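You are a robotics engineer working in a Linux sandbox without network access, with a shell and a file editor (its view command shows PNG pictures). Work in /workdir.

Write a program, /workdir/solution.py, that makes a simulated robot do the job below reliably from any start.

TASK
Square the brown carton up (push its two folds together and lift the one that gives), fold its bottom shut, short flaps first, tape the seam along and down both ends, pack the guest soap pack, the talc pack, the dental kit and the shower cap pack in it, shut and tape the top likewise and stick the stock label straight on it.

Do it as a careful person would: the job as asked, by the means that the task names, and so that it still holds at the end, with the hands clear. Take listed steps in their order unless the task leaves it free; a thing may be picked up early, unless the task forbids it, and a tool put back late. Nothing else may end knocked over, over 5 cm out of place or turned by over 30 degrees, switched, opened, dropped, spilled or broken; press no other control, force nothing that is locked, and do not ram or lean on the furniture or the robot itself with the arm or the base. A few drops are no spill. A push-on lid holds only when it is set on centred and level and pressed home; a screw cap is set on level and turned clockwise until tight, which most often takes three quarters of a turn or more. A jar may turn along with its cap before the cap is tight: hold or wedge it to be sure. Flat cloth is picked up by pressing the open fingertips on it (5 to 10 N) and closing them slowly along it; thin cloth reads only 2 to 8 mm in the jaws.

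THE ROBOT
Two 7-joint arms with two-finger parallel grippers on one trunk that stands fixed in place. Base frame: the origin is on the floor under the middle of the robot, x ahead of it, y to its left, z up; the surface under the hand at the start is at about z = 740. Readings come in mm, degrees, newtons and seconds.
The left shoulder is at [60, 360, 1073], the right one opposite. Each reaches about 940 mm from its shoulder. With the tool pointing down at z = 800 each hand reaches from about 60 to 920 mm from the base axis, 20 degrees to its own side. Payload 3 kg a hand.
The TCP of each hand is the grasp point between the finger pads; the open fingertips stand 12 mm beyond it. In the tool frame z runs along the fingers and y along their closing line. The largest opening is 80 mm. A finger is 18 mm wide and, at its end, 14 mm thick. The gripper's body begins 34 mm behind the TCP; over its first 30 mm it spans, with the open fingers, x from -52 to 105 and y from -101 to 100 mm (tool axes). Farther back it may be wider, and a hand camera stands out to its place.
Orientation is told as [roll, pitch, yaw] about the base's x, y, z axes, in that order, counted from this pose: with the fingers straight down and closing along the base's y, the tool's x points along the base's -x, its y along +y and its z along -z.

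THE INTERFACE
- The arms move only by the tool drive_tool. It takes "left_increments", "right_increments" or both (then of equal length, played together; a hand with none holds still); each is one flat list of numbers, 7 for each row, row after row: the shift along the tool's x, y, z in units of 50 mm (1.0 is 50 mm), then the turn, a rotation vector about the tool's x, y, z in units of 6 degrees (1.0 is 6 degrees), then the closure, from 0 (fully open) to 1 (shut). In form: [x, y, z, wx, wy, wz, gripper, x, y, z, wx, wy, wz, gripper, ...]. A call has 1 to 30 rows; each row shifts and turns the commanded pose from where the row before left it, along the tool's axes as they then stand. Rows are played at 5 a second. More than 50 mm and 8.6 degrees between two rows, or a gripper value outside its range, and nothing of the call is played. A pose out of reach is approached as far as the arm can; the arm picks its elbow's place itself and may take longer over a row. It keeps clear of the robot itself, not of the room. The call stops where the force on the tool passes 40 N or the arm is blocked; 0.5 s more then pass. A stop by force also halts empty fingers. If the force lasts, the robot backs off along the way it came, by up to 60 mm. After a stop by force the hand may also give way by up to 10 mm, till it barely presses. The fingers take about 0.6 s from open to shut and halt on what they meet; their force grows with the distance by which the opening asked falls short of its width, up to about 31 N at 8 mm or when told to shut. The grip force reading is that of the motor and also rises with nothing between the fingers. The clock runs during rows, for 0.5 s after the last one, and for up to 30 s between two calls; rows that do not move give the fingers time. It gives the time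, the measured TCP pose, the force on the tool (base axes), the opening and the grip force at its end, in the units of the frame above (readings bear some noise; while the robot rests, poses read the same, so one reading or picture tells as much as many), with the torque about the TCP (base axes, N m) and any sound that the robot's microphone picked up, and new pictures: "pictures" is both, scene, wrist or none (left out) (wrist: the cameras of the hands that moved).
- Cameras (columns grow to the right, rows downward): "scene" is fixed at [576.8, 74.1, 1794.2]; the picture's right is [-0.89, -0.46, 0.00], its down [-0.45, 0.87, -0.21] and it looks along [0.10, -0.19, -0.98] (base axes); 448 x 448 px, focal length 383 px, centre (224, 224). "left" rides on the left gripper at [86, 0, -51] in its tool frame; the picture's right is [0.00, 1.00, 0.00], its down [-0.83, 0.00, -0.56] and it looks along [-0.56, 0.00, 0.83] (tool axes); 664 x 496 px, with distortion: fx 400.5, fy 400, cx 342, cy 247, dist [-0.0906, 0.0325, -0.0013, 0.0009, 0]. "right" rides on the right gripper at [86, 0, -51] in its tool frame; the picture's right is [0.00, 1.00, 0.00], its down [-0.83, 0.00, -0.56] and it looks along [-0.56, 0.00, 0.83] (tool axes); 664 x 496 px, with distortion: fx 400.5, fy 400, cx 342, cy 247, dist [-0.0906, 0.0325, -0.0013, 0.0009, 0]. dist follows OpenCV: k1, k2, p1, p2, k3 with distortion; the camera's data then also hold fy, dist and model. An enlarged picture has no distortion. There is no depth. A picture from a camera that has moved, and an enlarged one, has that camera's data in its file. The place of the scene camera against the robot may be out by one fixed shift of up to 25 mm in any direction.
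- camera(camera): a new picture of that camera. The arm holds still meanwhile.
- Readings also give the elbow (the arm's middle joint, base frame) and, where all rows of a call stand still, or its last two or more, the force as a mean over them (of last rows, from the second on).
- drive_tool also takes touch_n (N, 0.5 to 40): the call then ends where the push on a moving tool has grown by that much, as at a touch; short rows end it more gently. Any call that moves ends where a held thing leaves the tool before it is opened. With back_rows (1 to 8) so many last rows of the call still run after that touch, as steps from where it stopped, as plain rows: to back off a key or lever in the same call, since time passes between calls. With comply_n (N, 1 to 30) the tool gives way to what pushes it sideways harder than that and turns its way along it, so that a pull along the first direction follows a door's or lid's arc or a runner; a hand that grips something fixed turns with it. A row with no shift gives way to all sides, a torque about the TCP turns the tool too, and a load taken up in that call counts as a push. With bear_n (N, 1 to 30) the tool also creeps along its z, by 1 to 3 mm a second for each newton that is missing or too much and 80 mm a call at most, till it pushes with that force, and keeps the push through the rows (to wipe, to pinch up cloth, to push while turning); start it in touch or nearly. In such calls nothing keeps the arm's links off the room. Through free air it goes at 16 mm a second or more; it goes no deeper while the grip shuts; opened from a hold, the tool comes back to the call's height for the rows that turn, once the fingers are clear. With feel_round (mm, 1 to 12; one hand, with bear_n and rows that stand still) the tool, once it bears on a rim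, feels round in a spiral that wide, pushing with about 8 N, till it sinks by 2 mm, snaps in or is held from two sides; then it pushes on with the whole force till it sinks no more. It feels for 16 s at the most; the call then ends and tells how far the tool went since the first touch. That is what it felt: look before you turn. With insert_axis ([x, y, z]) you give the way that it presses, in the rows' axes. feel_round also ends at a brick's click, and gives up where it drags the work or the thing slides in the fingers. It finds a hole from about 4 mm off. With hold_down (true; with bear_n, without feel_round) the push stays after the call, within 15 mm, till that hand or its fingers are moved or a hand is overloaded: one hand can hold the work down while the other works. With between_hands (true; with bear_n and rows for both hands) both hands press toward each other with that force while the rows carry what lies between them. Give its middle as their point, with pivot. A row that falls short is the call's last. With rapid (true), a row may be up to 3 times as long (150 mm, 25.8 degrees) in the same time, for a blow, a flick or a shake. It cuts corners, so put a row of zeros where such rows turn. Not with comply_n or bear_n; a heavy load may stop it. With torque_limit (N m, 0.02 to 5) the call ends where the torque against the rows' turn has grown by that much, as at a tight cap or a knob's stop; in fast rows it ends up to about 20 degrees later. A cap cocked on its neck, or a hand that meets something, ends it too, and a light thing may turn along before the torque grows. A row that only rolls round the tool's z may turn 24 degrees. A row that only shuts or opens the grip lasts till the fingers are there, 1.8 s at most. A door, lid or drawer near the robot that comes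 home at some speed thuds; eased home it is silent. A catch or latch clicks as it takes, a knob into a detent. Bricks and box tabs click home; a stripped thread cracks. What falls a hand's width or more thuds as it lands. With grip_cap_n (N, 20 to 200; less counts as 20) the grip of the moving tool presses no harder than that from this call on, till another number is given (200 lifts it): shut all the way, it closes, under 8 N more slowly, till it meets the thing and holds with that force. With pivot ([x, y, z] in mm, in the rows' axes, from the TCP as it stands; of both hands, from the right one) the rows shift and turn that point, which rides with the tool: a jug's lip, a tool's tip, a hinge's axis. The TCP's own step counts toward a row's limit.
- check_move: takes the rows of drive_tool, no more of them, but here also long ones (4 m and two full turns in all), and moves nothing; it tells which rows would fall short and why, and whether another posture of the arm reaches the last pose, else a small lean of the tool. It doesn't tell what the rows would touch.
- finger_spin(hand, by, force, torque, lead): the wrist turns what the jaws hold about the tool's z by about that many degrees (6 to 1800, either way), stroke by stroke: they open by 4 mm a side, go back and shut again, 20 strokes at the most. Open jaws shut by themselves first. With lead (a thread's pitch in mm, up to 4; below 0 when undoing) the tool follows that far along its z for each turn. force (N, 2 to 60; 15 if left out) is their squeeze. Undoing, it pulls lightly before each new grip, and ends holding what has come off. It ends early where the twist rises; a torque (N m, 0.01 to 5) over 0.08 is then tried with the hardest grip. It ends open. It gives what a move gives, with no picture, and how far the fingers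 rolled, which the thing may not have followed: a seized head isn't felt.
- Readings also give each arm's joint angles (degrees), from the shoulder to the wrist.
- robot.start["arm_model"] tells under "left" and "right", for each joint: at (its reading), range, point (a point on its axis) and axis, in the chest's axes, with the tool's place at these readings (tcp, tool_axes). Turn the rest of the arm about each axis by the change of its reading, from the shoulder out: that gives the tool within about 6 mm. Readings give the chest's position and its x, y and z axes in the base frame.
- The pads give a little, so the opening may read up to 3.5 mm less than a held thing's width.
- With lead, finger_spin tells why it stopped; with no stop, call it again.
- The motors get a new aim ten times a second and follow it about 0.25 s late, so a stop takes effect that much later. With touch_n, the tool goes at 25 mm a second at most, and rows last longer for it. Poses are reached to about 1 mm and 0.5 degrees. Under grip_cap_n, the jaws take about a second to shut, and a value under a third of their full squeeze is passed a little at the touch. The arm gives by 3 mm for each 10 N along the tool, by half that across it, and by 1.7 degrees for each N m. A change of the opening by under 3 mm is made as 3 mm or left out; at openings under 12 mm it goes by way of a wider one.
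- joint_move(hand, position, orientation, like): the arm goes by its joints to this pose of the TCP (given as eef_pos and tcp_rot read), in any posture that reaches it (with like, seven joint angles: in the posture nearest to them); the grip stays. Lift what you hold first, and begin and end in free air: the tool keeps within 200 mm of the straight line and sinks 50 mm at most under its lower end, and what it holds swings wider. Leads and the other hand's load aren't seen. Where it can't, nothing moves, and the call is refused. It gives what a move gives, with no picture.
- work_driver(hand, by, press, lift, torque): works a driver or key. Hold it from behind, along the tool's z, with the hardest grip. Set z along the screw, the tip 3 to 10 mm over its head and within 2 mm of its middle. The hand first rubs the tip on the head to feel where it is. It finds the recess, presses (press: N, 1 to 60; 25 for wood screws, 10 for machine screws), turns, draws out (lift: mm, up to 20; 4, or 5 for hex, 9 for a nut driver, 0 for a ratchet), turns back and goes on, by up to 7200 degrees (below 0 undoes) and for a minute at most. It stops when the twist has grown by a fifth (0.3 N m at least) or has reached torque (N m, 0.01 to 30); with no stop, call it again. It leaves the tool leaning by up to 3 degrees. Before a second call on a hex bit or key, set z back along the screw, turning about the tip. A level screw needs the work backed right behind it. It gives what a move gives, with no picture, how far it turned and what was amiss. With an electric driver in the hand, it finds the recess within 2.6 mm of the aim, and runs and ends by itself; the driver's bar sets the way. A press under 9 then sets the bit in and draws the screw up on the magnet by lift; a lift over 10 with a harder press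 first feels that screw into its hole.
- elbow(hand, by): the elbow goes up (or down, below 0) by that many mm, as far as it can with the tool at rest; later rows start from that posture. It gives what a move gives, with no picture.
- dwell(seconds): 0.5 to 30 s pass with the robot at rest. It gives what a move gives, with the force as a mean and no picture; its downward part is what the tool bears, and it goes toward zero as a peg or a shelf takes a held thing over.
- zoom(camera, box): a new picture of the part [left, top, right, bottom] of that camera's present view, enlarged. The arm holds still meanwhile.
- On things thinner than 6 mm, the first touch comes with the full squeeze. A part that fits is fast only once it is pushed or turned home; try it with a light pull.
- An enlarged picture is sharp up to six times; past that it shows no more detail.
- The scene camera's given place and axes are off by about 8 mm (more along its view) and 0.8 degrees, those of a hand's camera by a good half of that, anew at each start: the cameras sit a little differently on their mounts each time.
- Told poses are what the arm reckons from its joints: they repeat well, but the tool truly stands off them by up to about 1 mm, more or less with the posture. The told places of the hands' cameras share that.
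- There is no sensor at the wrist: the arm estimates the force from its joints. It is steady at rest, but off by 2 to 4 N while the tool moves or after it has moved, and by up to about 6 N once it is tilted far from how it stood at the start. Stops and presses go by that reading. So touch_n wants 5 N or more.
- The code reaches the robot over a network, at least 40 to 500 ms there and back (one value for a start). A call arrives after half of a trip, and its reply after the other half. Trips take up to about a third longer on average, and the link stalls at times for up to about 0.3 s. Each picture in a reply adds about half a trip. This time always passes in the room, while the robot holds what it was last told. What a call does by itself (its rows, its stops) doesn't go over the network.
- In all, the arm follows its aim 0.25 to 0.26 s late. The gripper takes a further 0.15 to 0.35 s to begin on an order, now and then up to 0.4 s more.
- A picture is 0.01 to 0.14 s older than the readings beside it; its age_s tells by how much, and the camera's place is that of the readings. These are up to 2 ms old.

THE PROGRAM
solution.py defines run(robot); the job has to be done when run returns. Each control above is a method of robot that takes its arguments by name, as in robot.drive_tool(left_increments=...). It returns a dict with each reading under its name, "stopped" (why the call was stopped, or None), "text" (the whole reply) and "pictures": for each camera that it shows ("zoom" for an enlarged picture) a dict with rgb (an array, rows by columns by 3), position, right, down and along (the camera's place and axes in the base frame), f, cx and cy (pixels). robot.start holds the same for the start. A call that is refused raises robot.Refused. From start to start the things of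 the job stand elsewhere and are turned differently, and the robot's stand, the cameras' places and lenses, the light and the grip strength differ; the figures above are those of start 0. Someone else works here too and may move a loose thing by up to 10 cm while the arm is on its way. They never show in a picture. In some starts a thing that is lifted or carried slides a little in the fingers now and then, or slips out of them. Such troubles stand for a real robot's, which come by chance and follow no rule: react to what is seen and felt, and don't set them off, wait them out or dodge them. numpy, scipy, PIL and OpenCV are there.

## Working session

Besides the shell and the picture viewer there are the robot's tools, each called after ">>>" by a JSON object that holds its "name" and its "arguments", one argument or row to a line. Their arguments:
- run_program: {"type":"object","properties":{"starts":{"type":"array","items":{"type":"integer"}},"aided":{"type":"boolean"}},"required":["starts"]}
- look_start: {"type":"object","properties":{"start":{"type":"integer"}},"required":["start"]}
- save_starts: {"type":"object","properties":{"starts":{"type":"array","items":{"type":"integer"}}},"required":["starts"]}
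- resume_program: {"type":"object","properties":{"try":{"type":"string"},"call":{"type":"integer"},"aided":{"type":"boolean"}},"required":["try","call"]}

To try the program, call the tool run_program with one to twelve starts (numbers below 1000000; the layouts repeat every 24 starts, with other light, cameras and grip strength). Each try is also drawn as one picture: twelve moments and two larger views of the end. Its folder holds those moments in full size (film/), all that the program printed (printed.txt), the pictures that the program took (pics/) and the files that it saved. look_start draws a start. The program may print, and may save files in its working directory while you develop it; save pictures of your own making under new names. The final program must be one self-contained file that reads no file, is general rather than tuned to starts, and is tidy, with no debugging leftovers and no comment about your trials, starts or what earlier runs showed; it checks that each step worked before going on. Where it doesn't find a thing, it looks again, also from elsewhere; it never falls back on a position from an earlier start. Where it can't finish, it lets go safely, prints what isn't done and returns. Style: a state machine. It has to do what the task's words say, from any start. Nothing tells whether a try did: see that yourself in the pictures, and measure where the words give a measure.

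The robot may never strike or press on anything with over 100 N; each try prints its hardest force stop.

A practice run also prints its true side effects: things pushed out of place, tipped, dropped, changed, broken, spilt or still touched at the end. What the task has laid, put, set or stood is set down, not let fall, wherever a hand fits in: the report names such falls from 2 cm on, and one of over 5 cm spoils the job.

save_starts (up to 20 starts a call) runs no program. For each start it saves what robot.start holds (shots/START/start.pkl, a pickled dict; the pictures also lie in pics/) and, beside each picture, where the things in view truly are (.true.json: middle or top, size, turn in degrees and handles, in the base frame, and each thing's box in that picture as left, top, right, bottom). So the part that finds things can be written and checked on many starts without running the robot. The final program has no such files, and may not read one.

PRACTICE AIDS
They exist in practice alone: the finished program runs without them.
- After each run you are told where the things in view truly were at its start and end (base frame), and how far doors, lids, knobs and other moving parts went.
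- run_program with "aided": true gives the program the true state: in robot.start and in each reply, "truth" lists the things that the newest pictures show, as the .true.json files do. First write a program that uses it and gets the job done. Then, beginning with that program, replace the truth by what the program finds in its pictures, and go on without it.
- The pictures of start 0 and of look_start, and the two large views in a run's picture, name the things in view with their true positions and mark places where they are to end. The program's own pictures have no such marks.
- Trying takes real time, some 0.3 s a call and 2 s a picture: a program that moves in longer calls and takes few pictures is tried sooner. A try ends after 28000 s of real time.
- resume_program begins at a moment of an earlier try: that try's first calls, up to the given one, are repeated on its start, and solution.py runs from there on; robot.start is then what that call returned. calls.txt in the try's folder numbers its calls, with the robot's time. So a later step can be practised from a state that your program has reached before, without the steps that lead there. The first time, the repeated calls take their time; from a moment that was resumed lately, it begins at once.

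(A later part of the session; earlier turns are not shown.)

```bash
cd /workdir; cat src/d_arms.py src/e_plan.py
```

```text
# ---------------------------------------------------------------- arms

HARDEST_GRIP = {"left": 30, "right": 200}


def wrist(T, hand):
    """Where the wrist is, seen from the shoulder."""
    return T[:3, 3] - 207 * T[:3, 2] - SHOULDER[hand]


def forearm_end(T, hand):
    """Where the forearm ends, beside the wrist, seen from the shoulder."""
    arm = wrist(T, hand)
    return arm - 88 * unit(arm - T[:3, 2] * (arm @ T[:3, 2]))


def stretch(T, hand):
    """How far the arm is stretched beyond what is easy for it; at 15 mm it is straight."""
    return np.linalg.norm(forearm_end(T, hand)) - 703


def within_reach(T, hand):
    """This pose, drawn toward the shoulder if it would stretch the arm."""
    return shifted(T, -unit(wrist(T, hand) * (1, 1, 0)) * lack(3, stretch(T, hand)))


def lean_and_twist(T, hand):
    """The tool's lean from straight down (a rotation vector) and its twist, unwrapped to suit the last joint."""
    lean = np.cross(-EZ, T[:3, 2])
    lean *= math.acos(np.clip(-T[2, 2], -1, 1)) / max(np.linalg.norm(lean), 1e-9)
    twist = yaw_of(Rotation.from_rotvec(-lean).as_matrix() @ T[:3, :3] @ DOWN)
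    outward = unit(wrist(T, hand) * (1, 1, 0))
    middle = math.degrees(math.atan2(outward[1], outward[0]) - lean @ outward) - 45 * SIDE[hand]
    return lean, middle + wrap(twist - middle)


def glide(A, B, hand):
    """The way from pose A to pose B, as a function of the share gone."""
    if gap(A, B)[1] < 30:
        return lambda share: blend(A, B, share)
    (lean_a, twist_a), (lean_b, twist_b) = lean_and_twist(A, hand), lean_and_twist(B, hand)
    return lambda share: pose(A[:3, 3] + share * (B[:3, 3] - A[:3, 3]),
                              Rotation.from_rotvec(lean_a + share * (lean_b - lean_a)).as_matrix()
                              @ turn(EZ, twist_a + share * (twist_b - twist_a)) @ DOWN)


class Arms:
    """Moves the two hands through poses of the base frame, and takes their pictures."""

    def __init__(self, robot):
        self.robot, self.now = robot, robot.start
        self.aim = {hand: self.at(hand) for hand in HANDS}
        self.width = {hand: 80.0 for hand in HANDS}
        self.mount = {hand: np.eye(4) for hand in HANDS}
        self.table_tone = {hand: 0.0 for hand in HANDS}
        self.heard = ""

    def at(self, hand):
        rotation = Rotation.from_euler("xyz", self.now[hand + "_tcp_rot"], degrees=True).as_matrix()
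        return pose(self.now[hand + "_eef_pos"], rotation @ DOWN)

    def opening(self, hand):
        return self.now[hand + "_opening"]

    def force(self, hand):
        return np.array(self.now.get(hand + "_mean force", self.now[hand + "_contact_force"]), float)

    def paths(self, goals, step, spin):
        """Cuts the ways through the goals into rows, as many for one hand as for the other."""
        goals = {hand: listed(goal) for hand, goal in goals.items()}
        paths = {hand: [self.aim[hand]] for hand in goals}
        for k in range(max(map(len, goals.values()))):
            ways = {hand: glide(paths[hand][-1], goal[min(k, len(goal) - 1)], hand) for hand, goal in goals.items()}
            parts = np.array([gap(way(i / 6), way((i + 1) / 6)) for way in ways.values() for i in range(6)])
            count = max(1, math.ceil(6 * (parts / (step, spin)).max() - 1e-6))
            for hand, way in ways.items():
                paths[hand] += [way((i + 1) / count) for i in range(count)]
        return paths

    def rows(self, hand, path):
        rows = []
        for before, after in zip(path, path[1:]):
            step = inverse(before) @ after
            twist = Rotation.from_matrix(step[:3, :3]).as_rotvec(degrees=True)
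            rows += [*step[:3, 3] / 50, *twist / 6, 1 - self.width[hand] / 80]
        return [float(number) for number in rows]

    def go(self, goals, step=40.0, spin=8.0, jaws=None, rest=0, exact=True, **options):
        """Moves each hand to its goal, a pose or a list of poses. Tells whether a touch ended the move."""
        paths = self.paths(goals, step, spin)
        for hand, path in paths.items():
            path[1:] = [T if exact else within_reach(T, hand) for T in path[1:] + [path[-1]] * rest]
            self.width[hand] = self.width[hand] if jaws is None else jaws
        for first in range(0, len(path) - 1, 30):
            parts = {hand: path[first:first + 31] for hand, path in paths.items()}
            rows = {hand + "_increments": self.rows(hand, part) for hand, part in parts.items()}
            self.now = self.robot.drive_tool(**rows, **options)
            self.heard += str(self.now.get("heard", ""))
            stopped, short = self.now["stopped"], "hand out of reach" in self.now["text"]
            for hand, part in parts.items():
                self.aim[hand] = self.at(hand) if stopped or short else part[-1]
            if short and max(gap(self.at(hand), part[-1])[0] for hand, part in parts.items()) > 12:
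                raise Trouble("a hand cannot reach its place")
            if stopped and "as was asked" in stopped:
                return True
            if stopped:
                raise Trouble(stopped)
        return False

    def travel(self, goals, **options):
        """A move that ends in free air, where the hands truly stand at their aims."""
        goals = {hand: [within_reach(T, hand) for T in listed(goal)] for hand, goal in goals.items()}
        self.go(goals, rest=1, exact=False, **options)
        for hand in goals:
            self.aim[hand] = self.at(hand)

    def press(self, hand, way, toward, force, stiffness, start, end, idle=None):
        """Follows way(depth) from free air at start till the hand pushes with this force, and tells the depth."""
        self.go({hand: way(start)}, step=5, rest=2)
        idle, depth = self.force(hand) if idle is None else idle, start
        while (push := (idle - self.force(hand)) @ toward) < force - 1:
            if depth >= end:
                raise Trouble("there is nothing to press on")
            depth = min(end, depth + np.clip((force - push) / stiffness, 1, 5))
            self.go({hand: way(depth)}, step=3, rest=2)
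        return depth

    def jaws(self, width, hand):
        self.go({hand: self.aim[hand]}, jaws=width, rest=2, grip_cap_n=HARDEST_GRIP[hand])

    def settle(self, hand, out):
        """With the tool where it is, takes an arm that has drifted into an easy posture, its elbow so far outward."""
        T, joints = self.aim[hand], self.now[hand + "_joint angles"]
        line = unit(wrist(T, hand) * (1, 1, 0))
        outward = SIDE[hand] * np.cross(EZ, line) @ (self.now[hand + "_elbow"] - SHOULDER[hand])
        if abs(outward - out) < 60 and max(abs(joints[2]), abs(joints[4])) < 95 and joints[5] > 15:
            return
        bearing = -SIDE[hand] * math.degrees(math.atan2(line[1], line[0]))
        last_joint = bearing + SIDE[hand] * lean_and_twist(T, hand)[1]
        like = [bearing - 0.4 * out, 15 + 0.2 * out, 0.45 * out, joints[3], 0, 60, last_joint]
        angles = Rotation.from_matrix(T[:3, :3] @ DOWN).as_euler("xyz", degrees=True).tolist()
        with contextlib.suppress(self.robot.Refused):
            self.now = self.robot.joint_move(hand=hand, position=T[:3, 3].tolist(), orientation=angles, like=like)
            self.aim[hand] = self.at(hand)

    def picture(self, hand):
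        return self.robot.camera(camera=hand)["pictures"][hand]

    def view(self, hand, picture):
        return View(picture, self.mount[hand], self.table_tone[hand], self.opening(hand))

    def look(self, *hands):
        return [self.view(hand, self.picture(hand)) for hand in hands]


# ---------------------------------------------------------------- planning

ROLLER = np.array([141.0, -50.0, 29.0])
LEG = 47
PACKING_PITCH = 22
HAND_SHAPE = np.vstack([grid((-24, 0, 24), np.linspace(-101, 101, 15), (-36, -90)), grid((-50, 98), (-15, 15), [-45]),
                        grid([112], (-15, 15), [-66]), grid((-44, 44), (-40, 40, 105), (-125, -170))])
GUN_SHAPE = np.vstack([grid(np.linspace(-20, 153, 5), (-62, 64), (0, 58)),
                       grid(np.linspace(-152, -45, 5), (-28, -7), (14, 44))])


def gun_grasp(lean=0.0, twist=0.0):
    """The hand on the gun's handle, in the gun's frame."""
    return pose([-37, -17.5, 31], turn(EY, -lean) @ turn(EZ, twist) @ DOWN)


def gun_pose(x, z, pitch, y=0.0, roll=90.0):
    """The gun with its roller at x along the seam and z above the table, pitched nose down; unrolled, it lies flat."""
    return tip_pose([x, y, z], turn(EX, roll) @ turn(EZ, -pitch), ROLLER)


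def rearing(angle, y, lean, twist, lift=0.0):
    """The hand at the end of the handle, when the gun is raised on its nose by this angle; in the lying gun's frame."""
    place = [150 - 288 * cos(angle) + 29 * sin(angle), y, 288 * sin(angle) + 28 * cos(angle) + lift]
    return pose(place, turn(EY, -lean * angle / 60) @ turn(EZ, twist) @ DOWN)


def pitched(pitch):
    return axes([sin(pitch), 0, -cos(pitch)], EX)


def awkwardness(T):
    """A cost for poses that take the left arm near the end of its reach or of its last joint, or fold its wrist."""
    arm = wrist(T, "left")
    reach, backward = np.linalg.norm(arm), -unit(arm[:2]) @ T[:2, 2]
    last_joint = lean_and_twist(T, "left")[1] - math.degrees(math.atan2(arm[1], arm[0]))
    return (3 * lack(last_joint, -175) + 3 * lack(90, last_joint) + lack(-40, stretch(T, "left")) + lack(reach, 430)
            + 0.5 * max(backward, 0) * lack(reach, 680))


def right_arm_reaches(T):
    arm = wrist(T, "right")
    last_joint = lean_and_twist(T, "right")[1] - math.degrees(math.atan2(arm[1], arm[0]))
    return stretch(T, "right") < 6 and np.linalg.norm(arm) > 300 and -105 < last_joint < 195


def cheapest(options):
    """Of options that begin with their cost, the rest of the cheapest; or nothing."""
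    return min(options, key=lambda option: option[0])[1:] if options else None


def footprint(frame, xs, ys):
    return apply(frame, grid(np.linspace(*xs, 10), np.linspace(*ys, 8), [0]))


def pack_box(frame, size):
    return frame, (-size[0] / 2, size[0] / 2), (-size[1] / 2, size[1] / 2), (-50, size[2])


def pack_footprint(frame, size):
    return footprint(*pack_box(frame, size)[:3])


def room(points, frame, *spans):
    """How far the points keep outside a box in this frame; below zero where they enter it."""
    local = apply(inverse(frame), points)[:, :len(spans)]
    low, high = np.array(spans, float).T
    beyond = np.maximum(low - local, local - high)
    return (np.linalg.norm(beyond.clip(0), axis=1) + beyond.max(axis=1).clip(max=0)).min()


def distance(points, frame):
    return np.linalg.norm(points[:, :2] - frame[:2, 3], axis=1).min()


def squaring_room(points, place):
    return min(room(points, place, (-130, 130), (-262, 150)), room(points, place, (-45, 75), (0, 262)),
               distance(points, place) - 145)


def working_room(points, place):
    return min(room(points, place, (-35, 35), (-205, 205)), distance(points, place) - 150)


def open_carton_box(place):
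    return on_table(*place[:2, 3], 0), (-120, 120), (-152, 152), (-50, 172)


class Table:
    """What lies where on the table, and the places chosen for the work."""

    def __init__(self, front, left_end):
        self.front, self.left_end = front, left_end
        self.gun = self.feeder = self.squaring_place = self.work_place = self.packing_place = None
        self.gun_upturned = False
        self.packs = {}
        self.flat_way = []

    @property
    def board(self):
        """A box behind the face of the board that leans at the back of the table."""
        return pose([self.front + 425, 0, TABLE], turn(EY, 26)), (0, 500), (-450, 100), (-100, 400)

    def tall_things(self):
        return np.vstack([footprint(self.feeder, (-57, 84), (-60, 60)), footprint(self.gun, (-153, -20), (-28, -7)),
                          footprint(self.gun, (-20, 153), (-62, 64))])

    def choose_places(self, flat):
        """Chooses where to square the carton, where and how turned to tape it, and where to pack it."""
        tall = self.tall_things()
        packs = [pack_footprint(*pack) for pack in self.packs.values()]
        label_way = footprint(self.feeder, (-230, -57), (-40, 110))
        spots = grid(self.front + np.arange(110, 231, 10), np.arange(-320, 20, 10))

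        def way(place):
            return [blend(flat, place, share) for share in np.linspace(0.2, 1, 5)]

        def squaring_cost(place):
            crowding = (lack(room(tall, place, (-127, 127), (-262, 190)), 15)
                        + lack(room(tall, place, (-50, 50), (-340, 0)), 15)
                        + lack(room(tall, place, (-105, 105), (-315, 262)), 10) + lack(distance(tall, place), 155)
                        + lack(min(room(tall, frame, (-127, 127), (-260, 110)) for frame in way(place)), 8))
            return (10 * crowding + 25 * sum(squaring_room(pack, place) < 5 for pack in packs)
                    + 0.5 * lack(place[0, 3], self.front + 135) + 0.5 * lack(place[0, 3], 520)
                    + 3 * lack(self.front + 190, place[0, 3])
                    + 3 * lack(800, distance(SHOULDER["left"][None], place))
                    + 0.1 * np.linalg.norm(place[:2, 3] - (600, -170)))

        def work_cost(place):
            crowding = (lack(distance(tall, place), 180) + lack(room(tall, place, (-110, 110), (-230, 230)), 10)
                        + lack(room(label_way, place, (-114, 114), (-79, 79)), 15))
            near_end = place @ gun_pose(-135, 179 - LEG, 33)
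            straining = (lack(np.linalg.norm(wrist(near_end @ gun_grasp(), "right")), 295)
                         + 4 * lack(distance(SHOULDER["right"][None], near_end @ pose([-152, -17.5, 29])), 165)
                         + lack(-10, stretch(place @ gun_pose(140, 200, 90) @ gun_grasp(), "right"))
                         + lack(790, distance(SHOULDER["left"][None], place)))
            return (10 * crowding + 3 * straining + 15 * sum(working_room(pack, place) < 5 for pack in packs)
                    + lack(place[0, 3], self.front + 130) + 0.5 * lack(self.front + 190, place[0, 3])
                    + lack(100, gap(place, self.squaring_place)[0])
                    + 1.5 * abs(yaw_of(place)) + 0.3 * lack(place[1, 3], -150))

        self.squaring_place = min((on_table(*spot, 0) for spot in spots), key=squaring_cost)
        self.flat_way = [flat] + way(self.squaring_place)
        self.work_place = min((on_table(*spot, yaw) for spot in spots for yaw in range(-20, 16, 5)), key=work_cost)
        x, y = self.work_place[:2, 3]
        too_far = lack(770, distance(SHOULDER["left"][None], self.work_place))
        self.packing_place = on_table(max(x - 1.6 * too_far, min(x, self.front + 100)), y, 0)

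    def spare_room(self, points):
        """How far a pack with this footprint keeps out of the way of the work that is still to do."""
        rooms = [room(points, frame, (-127, 127), (-260, 110)) for frame in self.flat_way]
        rooms += [squaring_room(points, self.squaring_place)] if self.flat_way else []
        return min([working_room(points, place) for place in (self.work_place, self.packing_place)] + rooms)

    def obstacles(self, name):
        """Boxes round the feeder's body and all packs but the named one."""
        packs = [pack_box(*pack) for other, pack in self.packs.items() if other != name]
        return packs + [(self.feeder, (-30, 84), (-60, 60), (-50, 76))]

    def hand_room(self, T, opening, name, *boxes):
        """How far a hand at this pose keeps from these boxes, the feeder and all packs but the named one."""
        fingers = grid((-9, 9), np.outer((-1, 1), (opening / 2, opening / 2 + 15)).ravel(), (12, -10))
        points = apply(T, np.vstack([HAND_SHAPE, fingers]))
        boxes = [*boxes, (self.feeder, (-57, 0), (-38, 38), (-50, 76)), *self.obstacles(name)]
        return min(points[:, 2].min() - TABLE, *(room(points, *box) for box in boxes))

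    def grasps(self, name, frame, carton, pitches=(0, PACKING_PITCH, -PACKING_PITCH)):
        """Clear grasps of a pack in this frame, the easiest first: cost, the left hand's pose in the frame, opening."""
        size = self.packs[name][1]
        options = []
        for pitch, flip in itertools.product(pitches, (0, 180)):
            grasp = pose((size[2] - 2) * EZ, turn(EZ, flip) @ pitched(pitch))
            clear, opening = max((min(10, self.hand_room(frame @ grasp, opening, name, carton)), opening)
                                 for opening in (min(80, size[1] + 24), size[1] + 12))
            if clear > 3 and stretch(frame @ grasp, "left") < 10:
                options.append((8 * lack(clear, 8) + awkwardness(frame @ grasp), grasp, opening))
        return sorted(options, key=lambda option: option[0])

    def packing_cost(self, name, frame):
        """How hard it will be to take a pack from this frame once the carton stands open."""
        grasps = self.grasps(name, frame, open_carton_box(self.packing_place), [PACKING_PITCH])
        return grasps[0][0] if grasps else 1000

    def well_placed(self, name):
        frame, size = self.packs[name]
        return self.spare_room(pack_footprint(frame, size)) > 5 and self.packing_cost(name, frame) < 50

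    def table_room(self, points):
        return min(points[:, 0].min() - self.front, self.left_end - points[:, 1].max())

    def parking(self, name, carton):
        """A grasp of a pack, its opening, and a free place for the pack from which it is easy to take again."""
        frame, size = self.packs[name]
        grasps = self.grasps(name, frame, carton)
        if not grasps:
            return None
        others = np.vstack([footprint(*box[:3]) for box in self.obstacles(name)])
        places = []
        for x, y, yaw in grid(range(35, 400, 20), np.arange(0, self.left_end - 30, 20), range(0, 180, 30)):
            place = on_table(self.front + x, y, yaw)
            points = pack_footprint(place, size)
            inside, apart = self.table_room(points), room(others, *pack_box(place, size)[:3])
            if inside > 10 and apart > 10 and self.spare_room(points) > 12:
                strain = min(awkwardness(place @ pose(30 * EZ, turn(EZ, flip) @ pitched(PACKING_PITCH)))
                             for flip in (0, 180))
                places.append((strain + lack(apart, 45) + lack(inside, 25) + 0.05 * gap(place, frame)[0], place))
        places.sort(key=lambda option: option[0])
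        places = (place for _, place in places if self.packing_cost(name, place) < 25)
        options = []
        for (rank, place), flip, (cost, grasp, opening) in itertools.product(
                enumerate(itertools.islice(places, 25)), (0, 180), grasps):
            place = place @ pose([0, 0, 0], turn(EZ, flip))
            if self.hand_room(place @ grasp, size[1] + 12, name, carton) > 6:
                strain = awkwardness(place @ grasp) + 0.03 * gap(place, frame)[1]
                options.append((cost + rank + strain, grasp, opening, place))
        return cheapest(options)

    def sliding(self, name, carton):
        """For a pack that is hemmed in: the left hand's pose in its frame, and the shift that draws it free."""
        frame, size = self.packs[name]
        points = pack_footprint(frame, size)
        options = []
        for length, heading in grid(range(20, 141, 20), range(0, 360, 30)):
            shift = length * turn(EZ, heading) @ EX
            grasps = self.grasps(name, shifted(frame, shift), carton)
            if not grasps or self.table_room(points + shift) < 5:
                continue
            swept = np.vstack([points + share * shift for share in (0.25, 0.5, 0.75, 1)])
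            crowding = sum(lack(room(swept, *box[:3]), 3) for box in [carton, *self.obstacles(name)])
            for share, yaw, pitch in grid((0, -0.3, 0.3), range(0, 360, 45), (0, -PACKING_PITCH)):
                tip = [9 * (pitch < 0), 0, 12.5]
                press = tip_pose([share * size[0], 0, size[2]], turn(EZ, yaw) @ pitched(pitch), tip)
                clear = min(self.hand_room(shifted(frame @ press, part * shift), 4, name, carton) for part in (0, 1))
                if clear > 4 and stretch(frame @ press, "left") < 10:
                    cost = grasps[0][0] + 20 * crowding + 0.5 * length + 60 * abs(share) + 3 * lack(clear, 12)
                    options.append((cost + awkwardness(frame @ press), press, shift))
        return cheapest(options)

    def right_hand_room(self, T, opening, carton):
        """How far the right hand at this pose, and its forearm, keep from all but the gun; below zero out of reach."""
        forearm = SHOULDER["right"] + np.outer((1, 0.8, 0.6), forearm_end(T, "right")) + np.outer((0, 40, 80), EZ)
        clear = min(self.hand_room(T, opening, None, carton, self.board), room(forearm, *carton) - 95)
        return clear if right_arm_reaches(T) else -1.0

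    def gun_room(self, frames, carton):
        points = np.vstack([apply(frame, GUN_SHAPE) for frame in frames])
        return min(room(points, *box) for box in [carton, self.board, *self.obstacles(None)])

    def fetching(self, place, carton):
        """A clear grip on the gun, and the frame as near to place as may be in which this grip can lay it down."""
        options = []
        for lean, twist, short in grid((0, 4, 8, 13, -13), (0, 180), (0, -45, 45)):
            grip, goal = gun_grasp(lean, twist), place @ pose([0, 0, 0], turn(EZ, short))
            if self.right_hand_room(self.gun @ grip, 56, carton) > 3 and right_arm_reaches(goal @ grip):
                strain = max(lack(-10, stretch(frame @ grip, "right")) for frame in (self.gun, goal))
                options.append((abs(lean) + twist + 10 * abs(short) + strain, grip, goal))
        return cheapest(options)

    def turning_over(self, place, carton):
        """For a gun that lies upside down: the ways of the hand that raise it, swing it over and lay it down there."""
        options = []
        for lean, twist, short in grid((6, 33, 60), (0, 180), (0, -45, 45, -90, 90)):
            goal = place @ pose([0, 0, 0], turn(EZ, short))
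            up = [self.gun @ rearing(angle, 17.5, lean, twist) for angle in range(0, 61, 5)]
            down = [goal @ rearing(angle, -17.5, 66 - lean, twist + 180) for angle in range(60, -1, -5)]
            over = [raised(up[-1], 45), raised(down[0], 45), down[0]]
            if min(self.right_hand_room(T, 56, carton) for T in up[::4] + over + down[::4]) > 3:
                options.append((abs(short) + abs(lean - 33) + gap(*over[:2])[1], up, over, down))
        return cheapest(options)

    def raking(self, point, carton):
        """A clear pose of the right hand with its fingertips at this point."""
        options = []
        for forward, leftward, twist in grid((0, 12, 24, 36), (0, 15, 30), range(0, 360, 45)):
            T = tip_pose(point, turn(EY, -forward) @ turn(EX, leftward) @ turn(EZ, twist) @ DOWN, [0, 0, 12.5])
            if (clear := self.right_hand_room(T, 0, carton)) > 0:
                options.append((10 * lack(clear, 15) + forward + leftward, T))
        return cheapest(options)
```

```bash
cd /workdir; sed -n 1,470p src/f_job.py
```

```text
# ---------------------------------------------------------------- the job

def lookout(x, y, z, pitch, yaw):
    return pose([x, y, z], turn(EZ, yaw) @ turn(EY, pitch) @ DOWN)


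LOOKOUTS = [{"left": lookout(480, 120, 1130, 8, 0), "right": lookout(480, -480, 1130, 8, 0)},
            {"left": lookout(560, 260, 1100, 0, -90), "right": lookout(560, -620, 1100, 0, 90)},
            {"left": lookout(760, 160, 1080, -8, -90), "right": lookout(760, -440, 1080, -8, 90)},
            {"left": lookout(480, 300, 1130, 8, 0), "right": lookout(620, -600, 1100, 0, 0)},
            {"left": lookout(620, 0, 1100, 0, 0), "right": lookout(400, -560, 1080, 8, 0)}]
SURE = {"pack": 0.55, "tape gun": 0.55, "label feeder": 0.55, "carton": 0.35, "label": 0.55}
# For each pack: its place across the open carton, the hand's roll there, and the height on which it comes to lie.
PACKING = {"talc pack": (48, 28, 20), "guest soap pack": (-12, -5, 11),
           "shower cap pack": (-4, 0, 40), "dental kit": (-2, 0, 67)}
QUARTER_TURN = pose([0, 0, 0], turn(EZ, -90))
LABEL_HAND = axes([cos(42), 0, -sin(42)], EY)
LABEL_HEIGHT = 75
LABEL_LINE = 36
STEPS = ["square the carton", "shut and tape the bottom", *(f"pack the {name}" for name in PACKS),
         "shut and tape the top", "stick the label on"]
# Where to go on after a state has failed and the hands have let go. Any other state begins again.
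AFTER_TROUBLE = {"square": "size_up", "set_walls": "size_up", "stand_up": "check_standing",
                 "fold_short": "check_short_flaps", "turn_carton": "check_place", "fold_long": "check_place",
                 "take_gun": "check_gun", "tape": "check_gun", "fetch_gun": "check_gun", "rake_gun": "check_gun",
                 "turn_gun_over": "check_gun", "flip": "check_flip", "splay": "check_splay",
                 "pack": "check_pack", "take_label": "check_label", "lay_label": "check_label",
                 "smooth_label": "check_label"}
MOST_VISITS = collections.defaultdict(lambda: 6, clear_space=20, pack=12, check_pack=12, check_gun=14, recover=8)


def flap_point(hand, half, hinge, angle, radius, offset):
    """A point beside the flap on this hand's side: angle is inward from upright, offset is off the outer face."""
    return np.array([0, SIDE[hand] * (half - radius * sin(angle) + offset * cos(angle)),
                     hinge + radius * cos(angle) + offset * sin(angle)])


def backstop(lean, bite, height):
    """The left hand with its fingertips at the flat carton's left fold."""
    return tip_pose([0, 109 - bite, 1.5 + 18 * sin(lean) + height], inward("left", lean, EY), [-9, 0, 12.5])


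class Job:
    """The state machine. A state does or checks one step, and returns the name of the next state."""

    def __init__(self, robot):
        self.robot, self.arms = robot, Arms(robot)
        self.table = self.carton = self.gun_place = self.grip = self.failed = None
        self.shape, self.wall_angle, self.squeeze = "flat", 0, 29
        self.bottom_up = self.across = True
        self.lifted = self.tape_ran = self.smoothed = False
        self.held = {}
        self.moves = 0
        self.to_do = list(STEPS)

    def run(self, state="survey"):
        visits = collections.Counter()
        while state != "done":
            visits[state, len(self.to_do)] += 1
            if visits[state, len(self.to_do)] > MOST_VISITS[state]:
                state = "give_up"
            try:
                state = getattr(self, state)()
            except (Trouble, self.robot.Refused) as trouble:
                print(f"Trouble in {state}: {trouble}")
                self.failed = self.failed if state == "recover" else state
                state = "recover"

    def tick(self, step):
        self.to_do = [other for other in self.to_do if other != step]

    # ------------------------------------------------------------ when a step fails

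    def let_go(self, hand):
        """Sets down what the hand holds, opens it and draws it back into free air."""
        arms = self.arms
        arms.aim = {each: arms.at(each) if each == hand else arms.aim[each] for each in HANDS}
        if self.lifted:
            self.lifted = False
            arms.go({each: raised(arms.aim[each], -110) for each in HANDS}, step=5, touch_n=8)
        if hand in self.held and arms.opening(hand) > 12:
            arms.travel({hand: raised(arms.aim[hand], max(110, TABLE + 240 - arms.aim[hand][2, 3]))}, step=15)
            self.cross_over(hand, raised(self.held[hand][0], 40))
            self.set_down(hand, *self.held[hand])
        self.held.pop(hand, None)
        arms.jaws(min(80, arms.opening(hand) + 12), hand)
        arms.travel({hand: arms.aim[hand] @ pose(-20 * EZ)}, step=8)
        self.rise(hand)

    def recover(self):
        self.let_go("right")
        self.let_go("left")
        return AFTER_TROUBLE.get(self.failed, self.failed)

    def give_up(self):
        for hand in reversed(HANDS):
            with contextlib.suppress(Trouble, self.robot.Refused):
                self.let_go(hand)
        print("Not done:", "; ".join(self.to_do))
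        return "done"

    # ------------------------------------------------------------ moves that several steps share

    @property
    def rim(self):
        return 179 if self.bottom_up else 105

    def side_hinges(self, across):
        """How far from the middle, and how high, the upper flaps on the left and right are hinged."""
        return (112, self.rim - 6) if across else (77, self.rim - 2)

    def carton_box(self):
        if self.shape == "flat":
            return self.carton, (-127, 127), (-260, 110), (-50, 11)
        if self.across:
            return open_carton_box(self.carton)
        return self.carton, (-114, 114), (-79, 79), (-50, self.rim + 45)

    def both(self, function, *arguments):
        """Goals for both hands in the carton's frame: function(hand, *values) for each set of values."""
        return {hand: [self.carton @ function(hand, *values) for values in arguments] for hand in HANDS}

    def between_hands(self):
        """How hard the hands press on what lies between them."""
        return (self.arms.force("left") - self.arms.force("right")) @ self.carton[:3, 1] / 2

    def rise(self, *hands):
        aim = self.arms.aim
        self.arms.travel({hand: raised(aim[hand], lack(aim[hand][2, 3], TABLE + 290)) for hand in hands})

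    def make_way(self):
        """Takes the right arm aside, so that the left one can reach over the carton."""
        self.arms.travel({"right": self.carton @ pose([0, -330, 316], inward("right", 0, -EY))})
        self.arms.settle("right", 70)

    def cross_over(self, hand, goal, **options):
        """Takes a hand to a goal by way of a height at which it clears all that stands on the table."""
        height = TABLE + (135 if self.shape == "flat" else 235 if hand == "left" else 280)
        start = self.arms.aim[hand]
        vias = [raised(T, lack(T[2, 3], height)) for T in (start, goal)]
        upright = distance(start[None, :3, 3], goal) < 30 and gap(start, goal)[1] < 15
        self.arms.travel({hand: goal if upright else vias + [goal]}, **options)

    def pick(self, hand, grasp, opening, width, name, shut_to=0):
        """Comes down on a thing of this width and shuts the fingers on it."""
        arms = self.arms
        arms.go({hand: raised(grasp, 40)}, step=25, jaws=opening, rest=1)
        if arms.go({hand: grasp}, step=8, touch_n=12):
            raise Trouble(f"the fingers met something beside the {name}")
        arms.jaws(shut_to, hand)
        if abs(arms.opening(hand) + 1.5 - width) > 6:
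            raise Trouble(f"the {name} is not in the fingers")
        self.held[hand] = grasp, width

    def set_down(self, hand, goal, width):
        arms = self.arms
        arms.go({hand: raised(goal, 22)}, step=20)
        arms.go({hand: raised(goal, -4)}, step=4, touch_n=7)
        arms.jaws(max(50, width + 9) if hand == "right" else width + 9, hand)
        del self.held[hand]
        arms.travel({hand: raised(goal, 60)}, step=20)

    # ------------------------------------------------------------ looking

    def search(self, kind, finder, views, *hands):
        """Finds a thing in these views, or else in views that these hands take from other places."""
        for poses in LOOKOUTS + [None]:
            *found, score = finder(views)
            if score > SURE[kind]:
                return found
            if poses is None:
                raise Trouble(f"the {kind} is not to be found")
            self.rise(*hands)
            self.arms.travel({hand: poses[hand] for hand in hands}, jaws=80)
            views = self.arms.look(*hands)

    def survey(self):
        """Sets the cameras right, finds the table's edges and all things on it, and chooses the places for the work."""
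        arms = self.arms
        pictures = {hand: [] for hand in HANDS}
        for poses in LOOKOUTS[:2]:
            arms.travel(poses, jaws=80)
            for hand in HANDS:
                pictures[hand].append(arms.picture(hand))

        def views_of(*hands):
            return [arms.view(hand, picture) for hand in hands for picture in pictures[hand]]

        def find(kind, finder, *details):
            return self.search(kind, lambda others: finder(others, table.front, *details), views, *HANDS)

        for hand in HANDS:
            arms.mount[hand], arms.table_tone[hand] = find_mount(pictures[hand]), 0.0
            arms.table_tone[hand] = find_table_tone(views_of(hand))
        views = views_of(*HANDS)
        front = 280 + find_table_edge(views, np.array([280, -650, TABLE]), EX, 950)
        left_end = 600 - find_table_edge(views, np.array([front + 20, 600, TABLE]), -EY, 300)
        table = self.table = Table(front, left_end)
        self.carton, = find("carton", find_flat_carton)
        table.gun = self.gun_place = find("tape gun", find_gun)[0]
        table.feeder, = find("label feeder", find_feeder)
        table.packs = {name: tuple(find("pack", find_pack, name)) for name in PACKS}
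        models = [(FLAT_CARTON, self.carton), (GUN, table.gun)]
        models += [(pack_model(name, size), frame) for name, (frame, size) in table.packs.items()]
        for hand in HANDS:
            arms.mount[hand] = arms.mount[hand] @ find_squint(sightings(views_of(hand), models))
        table.choose_places(self.carton)
        return "clear_space"

    def watch_carton(self):
        """Brings the hands to where their cameras see the carton from its two sides, and takes their pictures."""
        def hand_at(hand):
            middle = -75 if self.shape == "flat" else 0
            return pose([0, middle + SIDE[hand] * 206, 316], inward(hand, 11, SIDE[hand] * EY))

        self.arms.travel(self.both(hand_at, ()), jaws=80)
        self.arms.settle("left", 50)
        return self.arms.look(*HANDS)

    def fit_carton(self, views):
        """The carton's frame, the angle of its walls and the score, in the shapes that it can have now."""
        if self.shape in ("open", "shut"):
            models = {90: [(["card"], block(*((157, 227) if self.across else (227, 157)), self.rim))]}
        else:
            models = {angle: tube_model(angle) for angle in ([0] if self.shape == "flat" else WALL_ANGLES)}
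        fits = []
        for (angle, model), (reach, swing, doubt) in itertools.product(models.items(), ((18, 8, 0), (120, 24, 0.05))):
            frame, score = fit(views, model, [self.carton], reach, swing, self.shape == "open")
            fits.append((frame, angle, score - doubt))
        return max(fits, key=lambda found: found[-1])

    def find_carton(self):
        """Measures where the carton is, and returns the left and the right camera's view of it."""
        for _ in range(3):
            views = self.watch_carton()
            frame, self.wall_angle = self.search("carton", self.fit_carton, views, *HANDS)
            moved, self.carton = gap(frame, self.carton)[0], frame
            if moved < 30:
                break
        return views

    def flap_edges(self, views, low, high):
        """How plainly the flaps on the left and right both show their free edges at an angle in this range."""
        half, hinge = self.side_hinges(self.across)
        edge = Edges([[(-60, 0, 0), (60, 0, 0)]])
        strengths = []
        for hand, view in zip(HANDS, views):
            middles = np.array([flap_point(hand, half, hinge, angle, 74, 0) for angle in range(low, high + 1, 2)])
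            step, _ = view.steps(apply(self.carton, middles[:, None] + edge.points), self.carton[:3, 0], 3)
            strengths.append(np.median(np.linalg.norm(step, axis=-1), axis=1).max())
        return min(strengths)

    def shows(self, views, colour, xs, ys, height):
        """The share of a level patch in the carton's frame that shows this colour."""
        points = grid(np.linspace(*xs, 30), np.linspace(*ys, 30), [height])
        return colour_share(views, apply(self.carton, points), colour)

    # ------------------------------------------------------------ packs

    def approach_pack(self, name, plan):
        """Brings the left hand over a pack and looks at it from there, till it lies where plan() took it to be."""
        arms, table = self.arms, self.table
        for _ in range(4):
            frame, size = table.packs[name]
            steps = plan()
            if steps is None:
                return None
            self.cross_over("left", raised(frame @ steps[0], 110), jaws=80)
            seen, lying = self.search("pack", lambda views: find_pack(views, table.front, name, frame),
                                      arms.look("left"), "left")
            half_turns = round(wrap(yaw_of(seen) - yaw_of(frame)) / 180)
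            seen = seen @ pose([0, 0, 0], turn(EZ, 180 * half_turns))
            table.packs[name] = seen, lying
            above = gap(arms.aim["left"], raised(frame @ steps[0], 110))[0] < 60
            if above and lying == size and max(gap(seen, frame)) < 10:
                return steps
        raise Trouble(f"the {name} does not lie still")

    def take_pack(self, name, grasp, opening):
        frame, size = self.table.packs[name]
        self.pick("left", frame @ grasp, opening, size[1], name)

    def park(self, name):
        """Carries a pack to a free place, if it can be grasped. Tells whether it could."""
        table = self.table
        steps = self.approach_pack(name, lambda: table.parking(name, self.carton_box()))
        if steps:
            grasp, opening, place = steps
            size = table.packs[name][1]
            self.take_pack(name, grasp, opening)
            self.cross_over("left", raised(place @ grasp, 40))
            self.set_down("left", place @ grasp, size[1])
            table.packs[name] = place, size
        return bool(steps)

    def slide(self, name):
        """Draws a pack into the open with the fingertips on its top, if there is a way. Tells whether there is."""
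        arms, table = self.arms, self.table
        steps = self.approach_pack(name, lambda: table.sliding(name, self.carton_box()))
        if steps:
            frame, size = table.packs[name]
            press, shift = frame @ steps[0], steps[1]
            arms.go({"left": raised(press, 15)}, step=25, jaws=4)
            depth = arms.press("left", lambda depth: raised(press, -depth), -EZ, 7, 3, -4, 8)
            arms.go({"left": shifted(raised(press, -depth), shift)}, step=8, rest=1)
            arms.travel({"left": shifted(raised(press, 60), shift)}, step=20)
            table.packs[name] = shifted(frame, shift), size
        return bool(steps)

    def move_a_pack(self, names):
        """Moves one of these packs toward a better place. Tells whether any could be moved."""
        self.moves += 1
        return self.moves < 18 and (any(map(self.park, names)) or any(map(self.slide, names)))

    def clear_space(self):
        """Moves the packs that lie in the way of the work, or where they will be hard to take."""
        table = self.table
        names = [name for name in PACKS if not table.well_placed(name)]
        names.sort(key=lambda name: table.packs[name][0][0, 3])
        return "clear_space" if names and self.move_a_pack(names) else "drag"

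    def pack(self):
        arms, table = self.arms, self.table
        name = next(iter(table.packs))
        self.make_way()

        def plan():
            grasps = table.grasps(name, table.packs[name][0], self.carton_box(), [PACKING_PITCH])
            return grasps[0][1:] if grasps else None

        steps = self.approach_pack(name, plan)
        if steps is None:
            if not self.move_a_pack([name]):
                raise Trouble(f"the {name} cannot be grasped")
            return "pack"
        self.take_pack(name, *steps)
        across, roll, floor = PACKING[name]
        _, width, height = table.packs[name][1]
        goal = self.carton @ pose([8, across, floor + height - 2], turn(EX, roll) @ pitched(PACKING_PITCH))
        self.cross_over("left", shifted(goal, (0, -across / 2, TABLE + 215 - goal[2, 3])))
        arms.go({"left": raised(goal, 50)}, step=25)
        self.set_down("left", goal, width)
        arms.travel({"left": shifted(goal, (0, -across / 2, TABLE + 235 - goal[2, 3]))})
        return "check_pack"

    def check_pack(self):
        packs = self.table.packs
        name = next(iter(packs))
        views = self.find_carton()
        if self.shows(views, PACKS[name][0], (-68, 68), (-100, 100), PACKING[name][2] + 20) > 0.025:
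            del packs[name]
            self.tick(f"pack the {name}")
        return "pack" if packs else "fold_short"

    # ------------------------------------------------------------ squaring the carton

    def drag(self):
        """Slides the flat carton to where both hands have room at its folds; small circles let it turn easily."""
        arms, goal = self.arms, self.table.squaring_place
        self.find_carton()
        length, angle = gap(self.carton, goal)
        if length < 12 and angle < 4:
            return "square"

        def hand(frame, height, x=0, y=0):
            return frame @ pose([x, y - 60, height], inward("right", 0, -EY))

        arms.travel({"left": shifted(arms.aim["left"], 120 * EY), "right": hand(self.carton, 120)})
        arms.go({"right": hand(self.carton, 40)})
        depth = arms.press("right", lambda depth: hand(self.carton, -depth), -EZ, 14, 3.3, -28, -12)
        count = 4 + math.ceil(max(length / 8, angle / 0.8))
        radii = [3 * min(3, k, count - k) for k in range(count + 1)]
        arms.go({"right": [hand(blend(self.carton, goal, k / count), -depth, radius * cos(60 * k), radius * sin(60 * k))
                           for k, radius in enumerate(radii)]}, rest=2)
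        self.carton = goal
        arms.travel({"right": hand(goal, 120)})
        return "drag"

    def square(self):
        """Pushes the folds together and lifts the right one, so that the walls part and stay a little apart."""
        arms = self.arms
        first_bite = 9

        def hand_at(hand, angle, slack=0, height=0):
            bite = np.interp(angle, (8, 25, 65), (first_bite, 3, 1)) - slack
            if hand == "left":
                return backstop(np.interp(angle, (15, 45), (0, 27)), bite, height)
            place = [0, bite - 110 - 150 * cos(angle) - 4 * sin(angle), 1.5 + 150 * sin(angle) + height]
            return tip_pose(place, inward(hand, np.interp(angle, (25, 60), (-8, 0)), -EY), [-9, 0, 12.5])

        def lift(*angles):
            arms.go(self.both(hand_at, *((angle,) for angle in angles)), step=12, rest=2)

        arms.travel(self.both(hand_at, (0, 20, 120)), jaws=44)
        arms.go(self.both(hand_at, (0, 20, 28)), step=25, rest=1)
        arms.go(self.both(hand_at, (0, 20)), step=6, rest=2)
        if max(arms.force(hand)[2] for hand in HANDS) > 12:
            raise Trouble("the fingers met something beside the folds")
        arms.go(self.both(hand_at, (0,)), step=4, rest=3)
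        while self.between_hands() < self.squeeze - 2:
            if first_bite >= 20:
                raise Trouble("the folds are not between the hands")
            first_bite += min(4, (self.squeeze - self.between_hands()) / 2.6)
            arms.go(self.both(hand_at, (0,)), step=3, rest=3)
        lift(*range(1, 9), *range(10, 26, 3), 29, 33)
        if self.between_hands() > 12:
            lift(*range(30, -1, -3))
            self.squeeze = 34
            raise Trouble("the folds do not give")
        lift(*range(37, 70, 4))
        arms.go({"right": [self.carton @ hand_at("right", angle, 2) for angle in range(62, 12, -6)]}, step=15, rest=2)
        arms.travel({"right": [self.carton @ hand_at("right", 14, 25, height) for height in (0, 90)]})
        self.wall_angle = 12
        return "set_walls"

    def set_walls(self):
        """Takes the right fold between the fingers and bends the walls past upright, so that they stay upright."""
        arms, first = self.arms, max(12, self.wall_angle - 8)

        def hook(angle, slack=0, height=0):
            reach = 111.5 + 150 * cos(angle) + np.interp(angle, (12, 25, 85, 135), (-5, -2, 2, 14)) + slack
            place = [0, -reach, 150 * sin(angle) - 4 + height]
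            return self.carton @ tip_pose(place, inward("right", 9, -EX), [0, -40, 11])

        def bend(angles, height):
            arms.go({"right": [hook(angle, 0, height(angle)) for angle in angles]}, step=12, rest=2)

        arms.travel({"right": hook(first, 25, 90)}, jaws=80)
        idle = arms.force("right")
        arms.go({"right": [hook(first, 25), hook(first)]}, step=10, rest=2)
        bend([angle for angle in (14, 17, *range(20, 86, 5)) if angle > first], lambda angle: lack(55, angle) / 10)
        depth = arms.press("right", lambda depth: hook(85, 0, -depth), -EZ, 13, 3, -3, 10, idle)
        arms.travel({"left": [self.carton @ backstop(27, -20, 0), self.carton @ backstop(27, -130, 250)]}, step=30)
        bend((*range(89, 125, 4), 125, 128, 131, 134), lambda angle: np.interp(angle, (107, 127), (0, 2)) - depth)
        self.robot.dwell(seconds=9)
        bend(range(130, 85, -5), lambda angle: 7 - depth)
        arms.travel({"right": hook(90, 30, 100)}, step=15)
        return "size_up"

    def size_up(self):
        """Looks how far the walls of the lying carton are raised, and goes on from there."""
        self.shape = "tube"
        self.find_carton()
        if self.wall_angle == 90:
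            return "stand_up"
        if self.wall_angle == 0:
            self.shape = "flat"
            return "drag"
        self.arms.travel({"left": self.carton @ backstop(27, -40, 200)}, jaws=44)
        self.arms.go({"left": [self.carton @ backstop(27, bite, 0) for bite in (-30, 1)]}, step=10)
        return "set_walls"

    def carry_carton(self, hand_at, squeeze, way, stand, spin):
        """Squeezes the carton between both hands, carries it along a way and stands it down."""
        arms = self.arms
        arms.go(self.both(hand_at, (*squeeze, -15)), step=25, rest=2)
        idle = self.between_hands()
        arms.go(self.both(hand_at, (*squeeze, 4)), step=4, rest=2)
        if self.between_hands() - idle < 4:
            raise Trouble("the carton is not between the hands")
        self.lifted = True
        arms.go(self.both(hand_at, *((*station, 4) for station in way)), step=15, spin=spin)
        arms.go(self.both(hand_at, (*stand, 4)), step=4, rest=2)
        self.lifted = False
        arms.go(self.both(hand_at, (*stand, -25)), step=8)

    def stand_up(self):
        """Takes the squared carton between both hands and stands it up with its bottom on top."""
```

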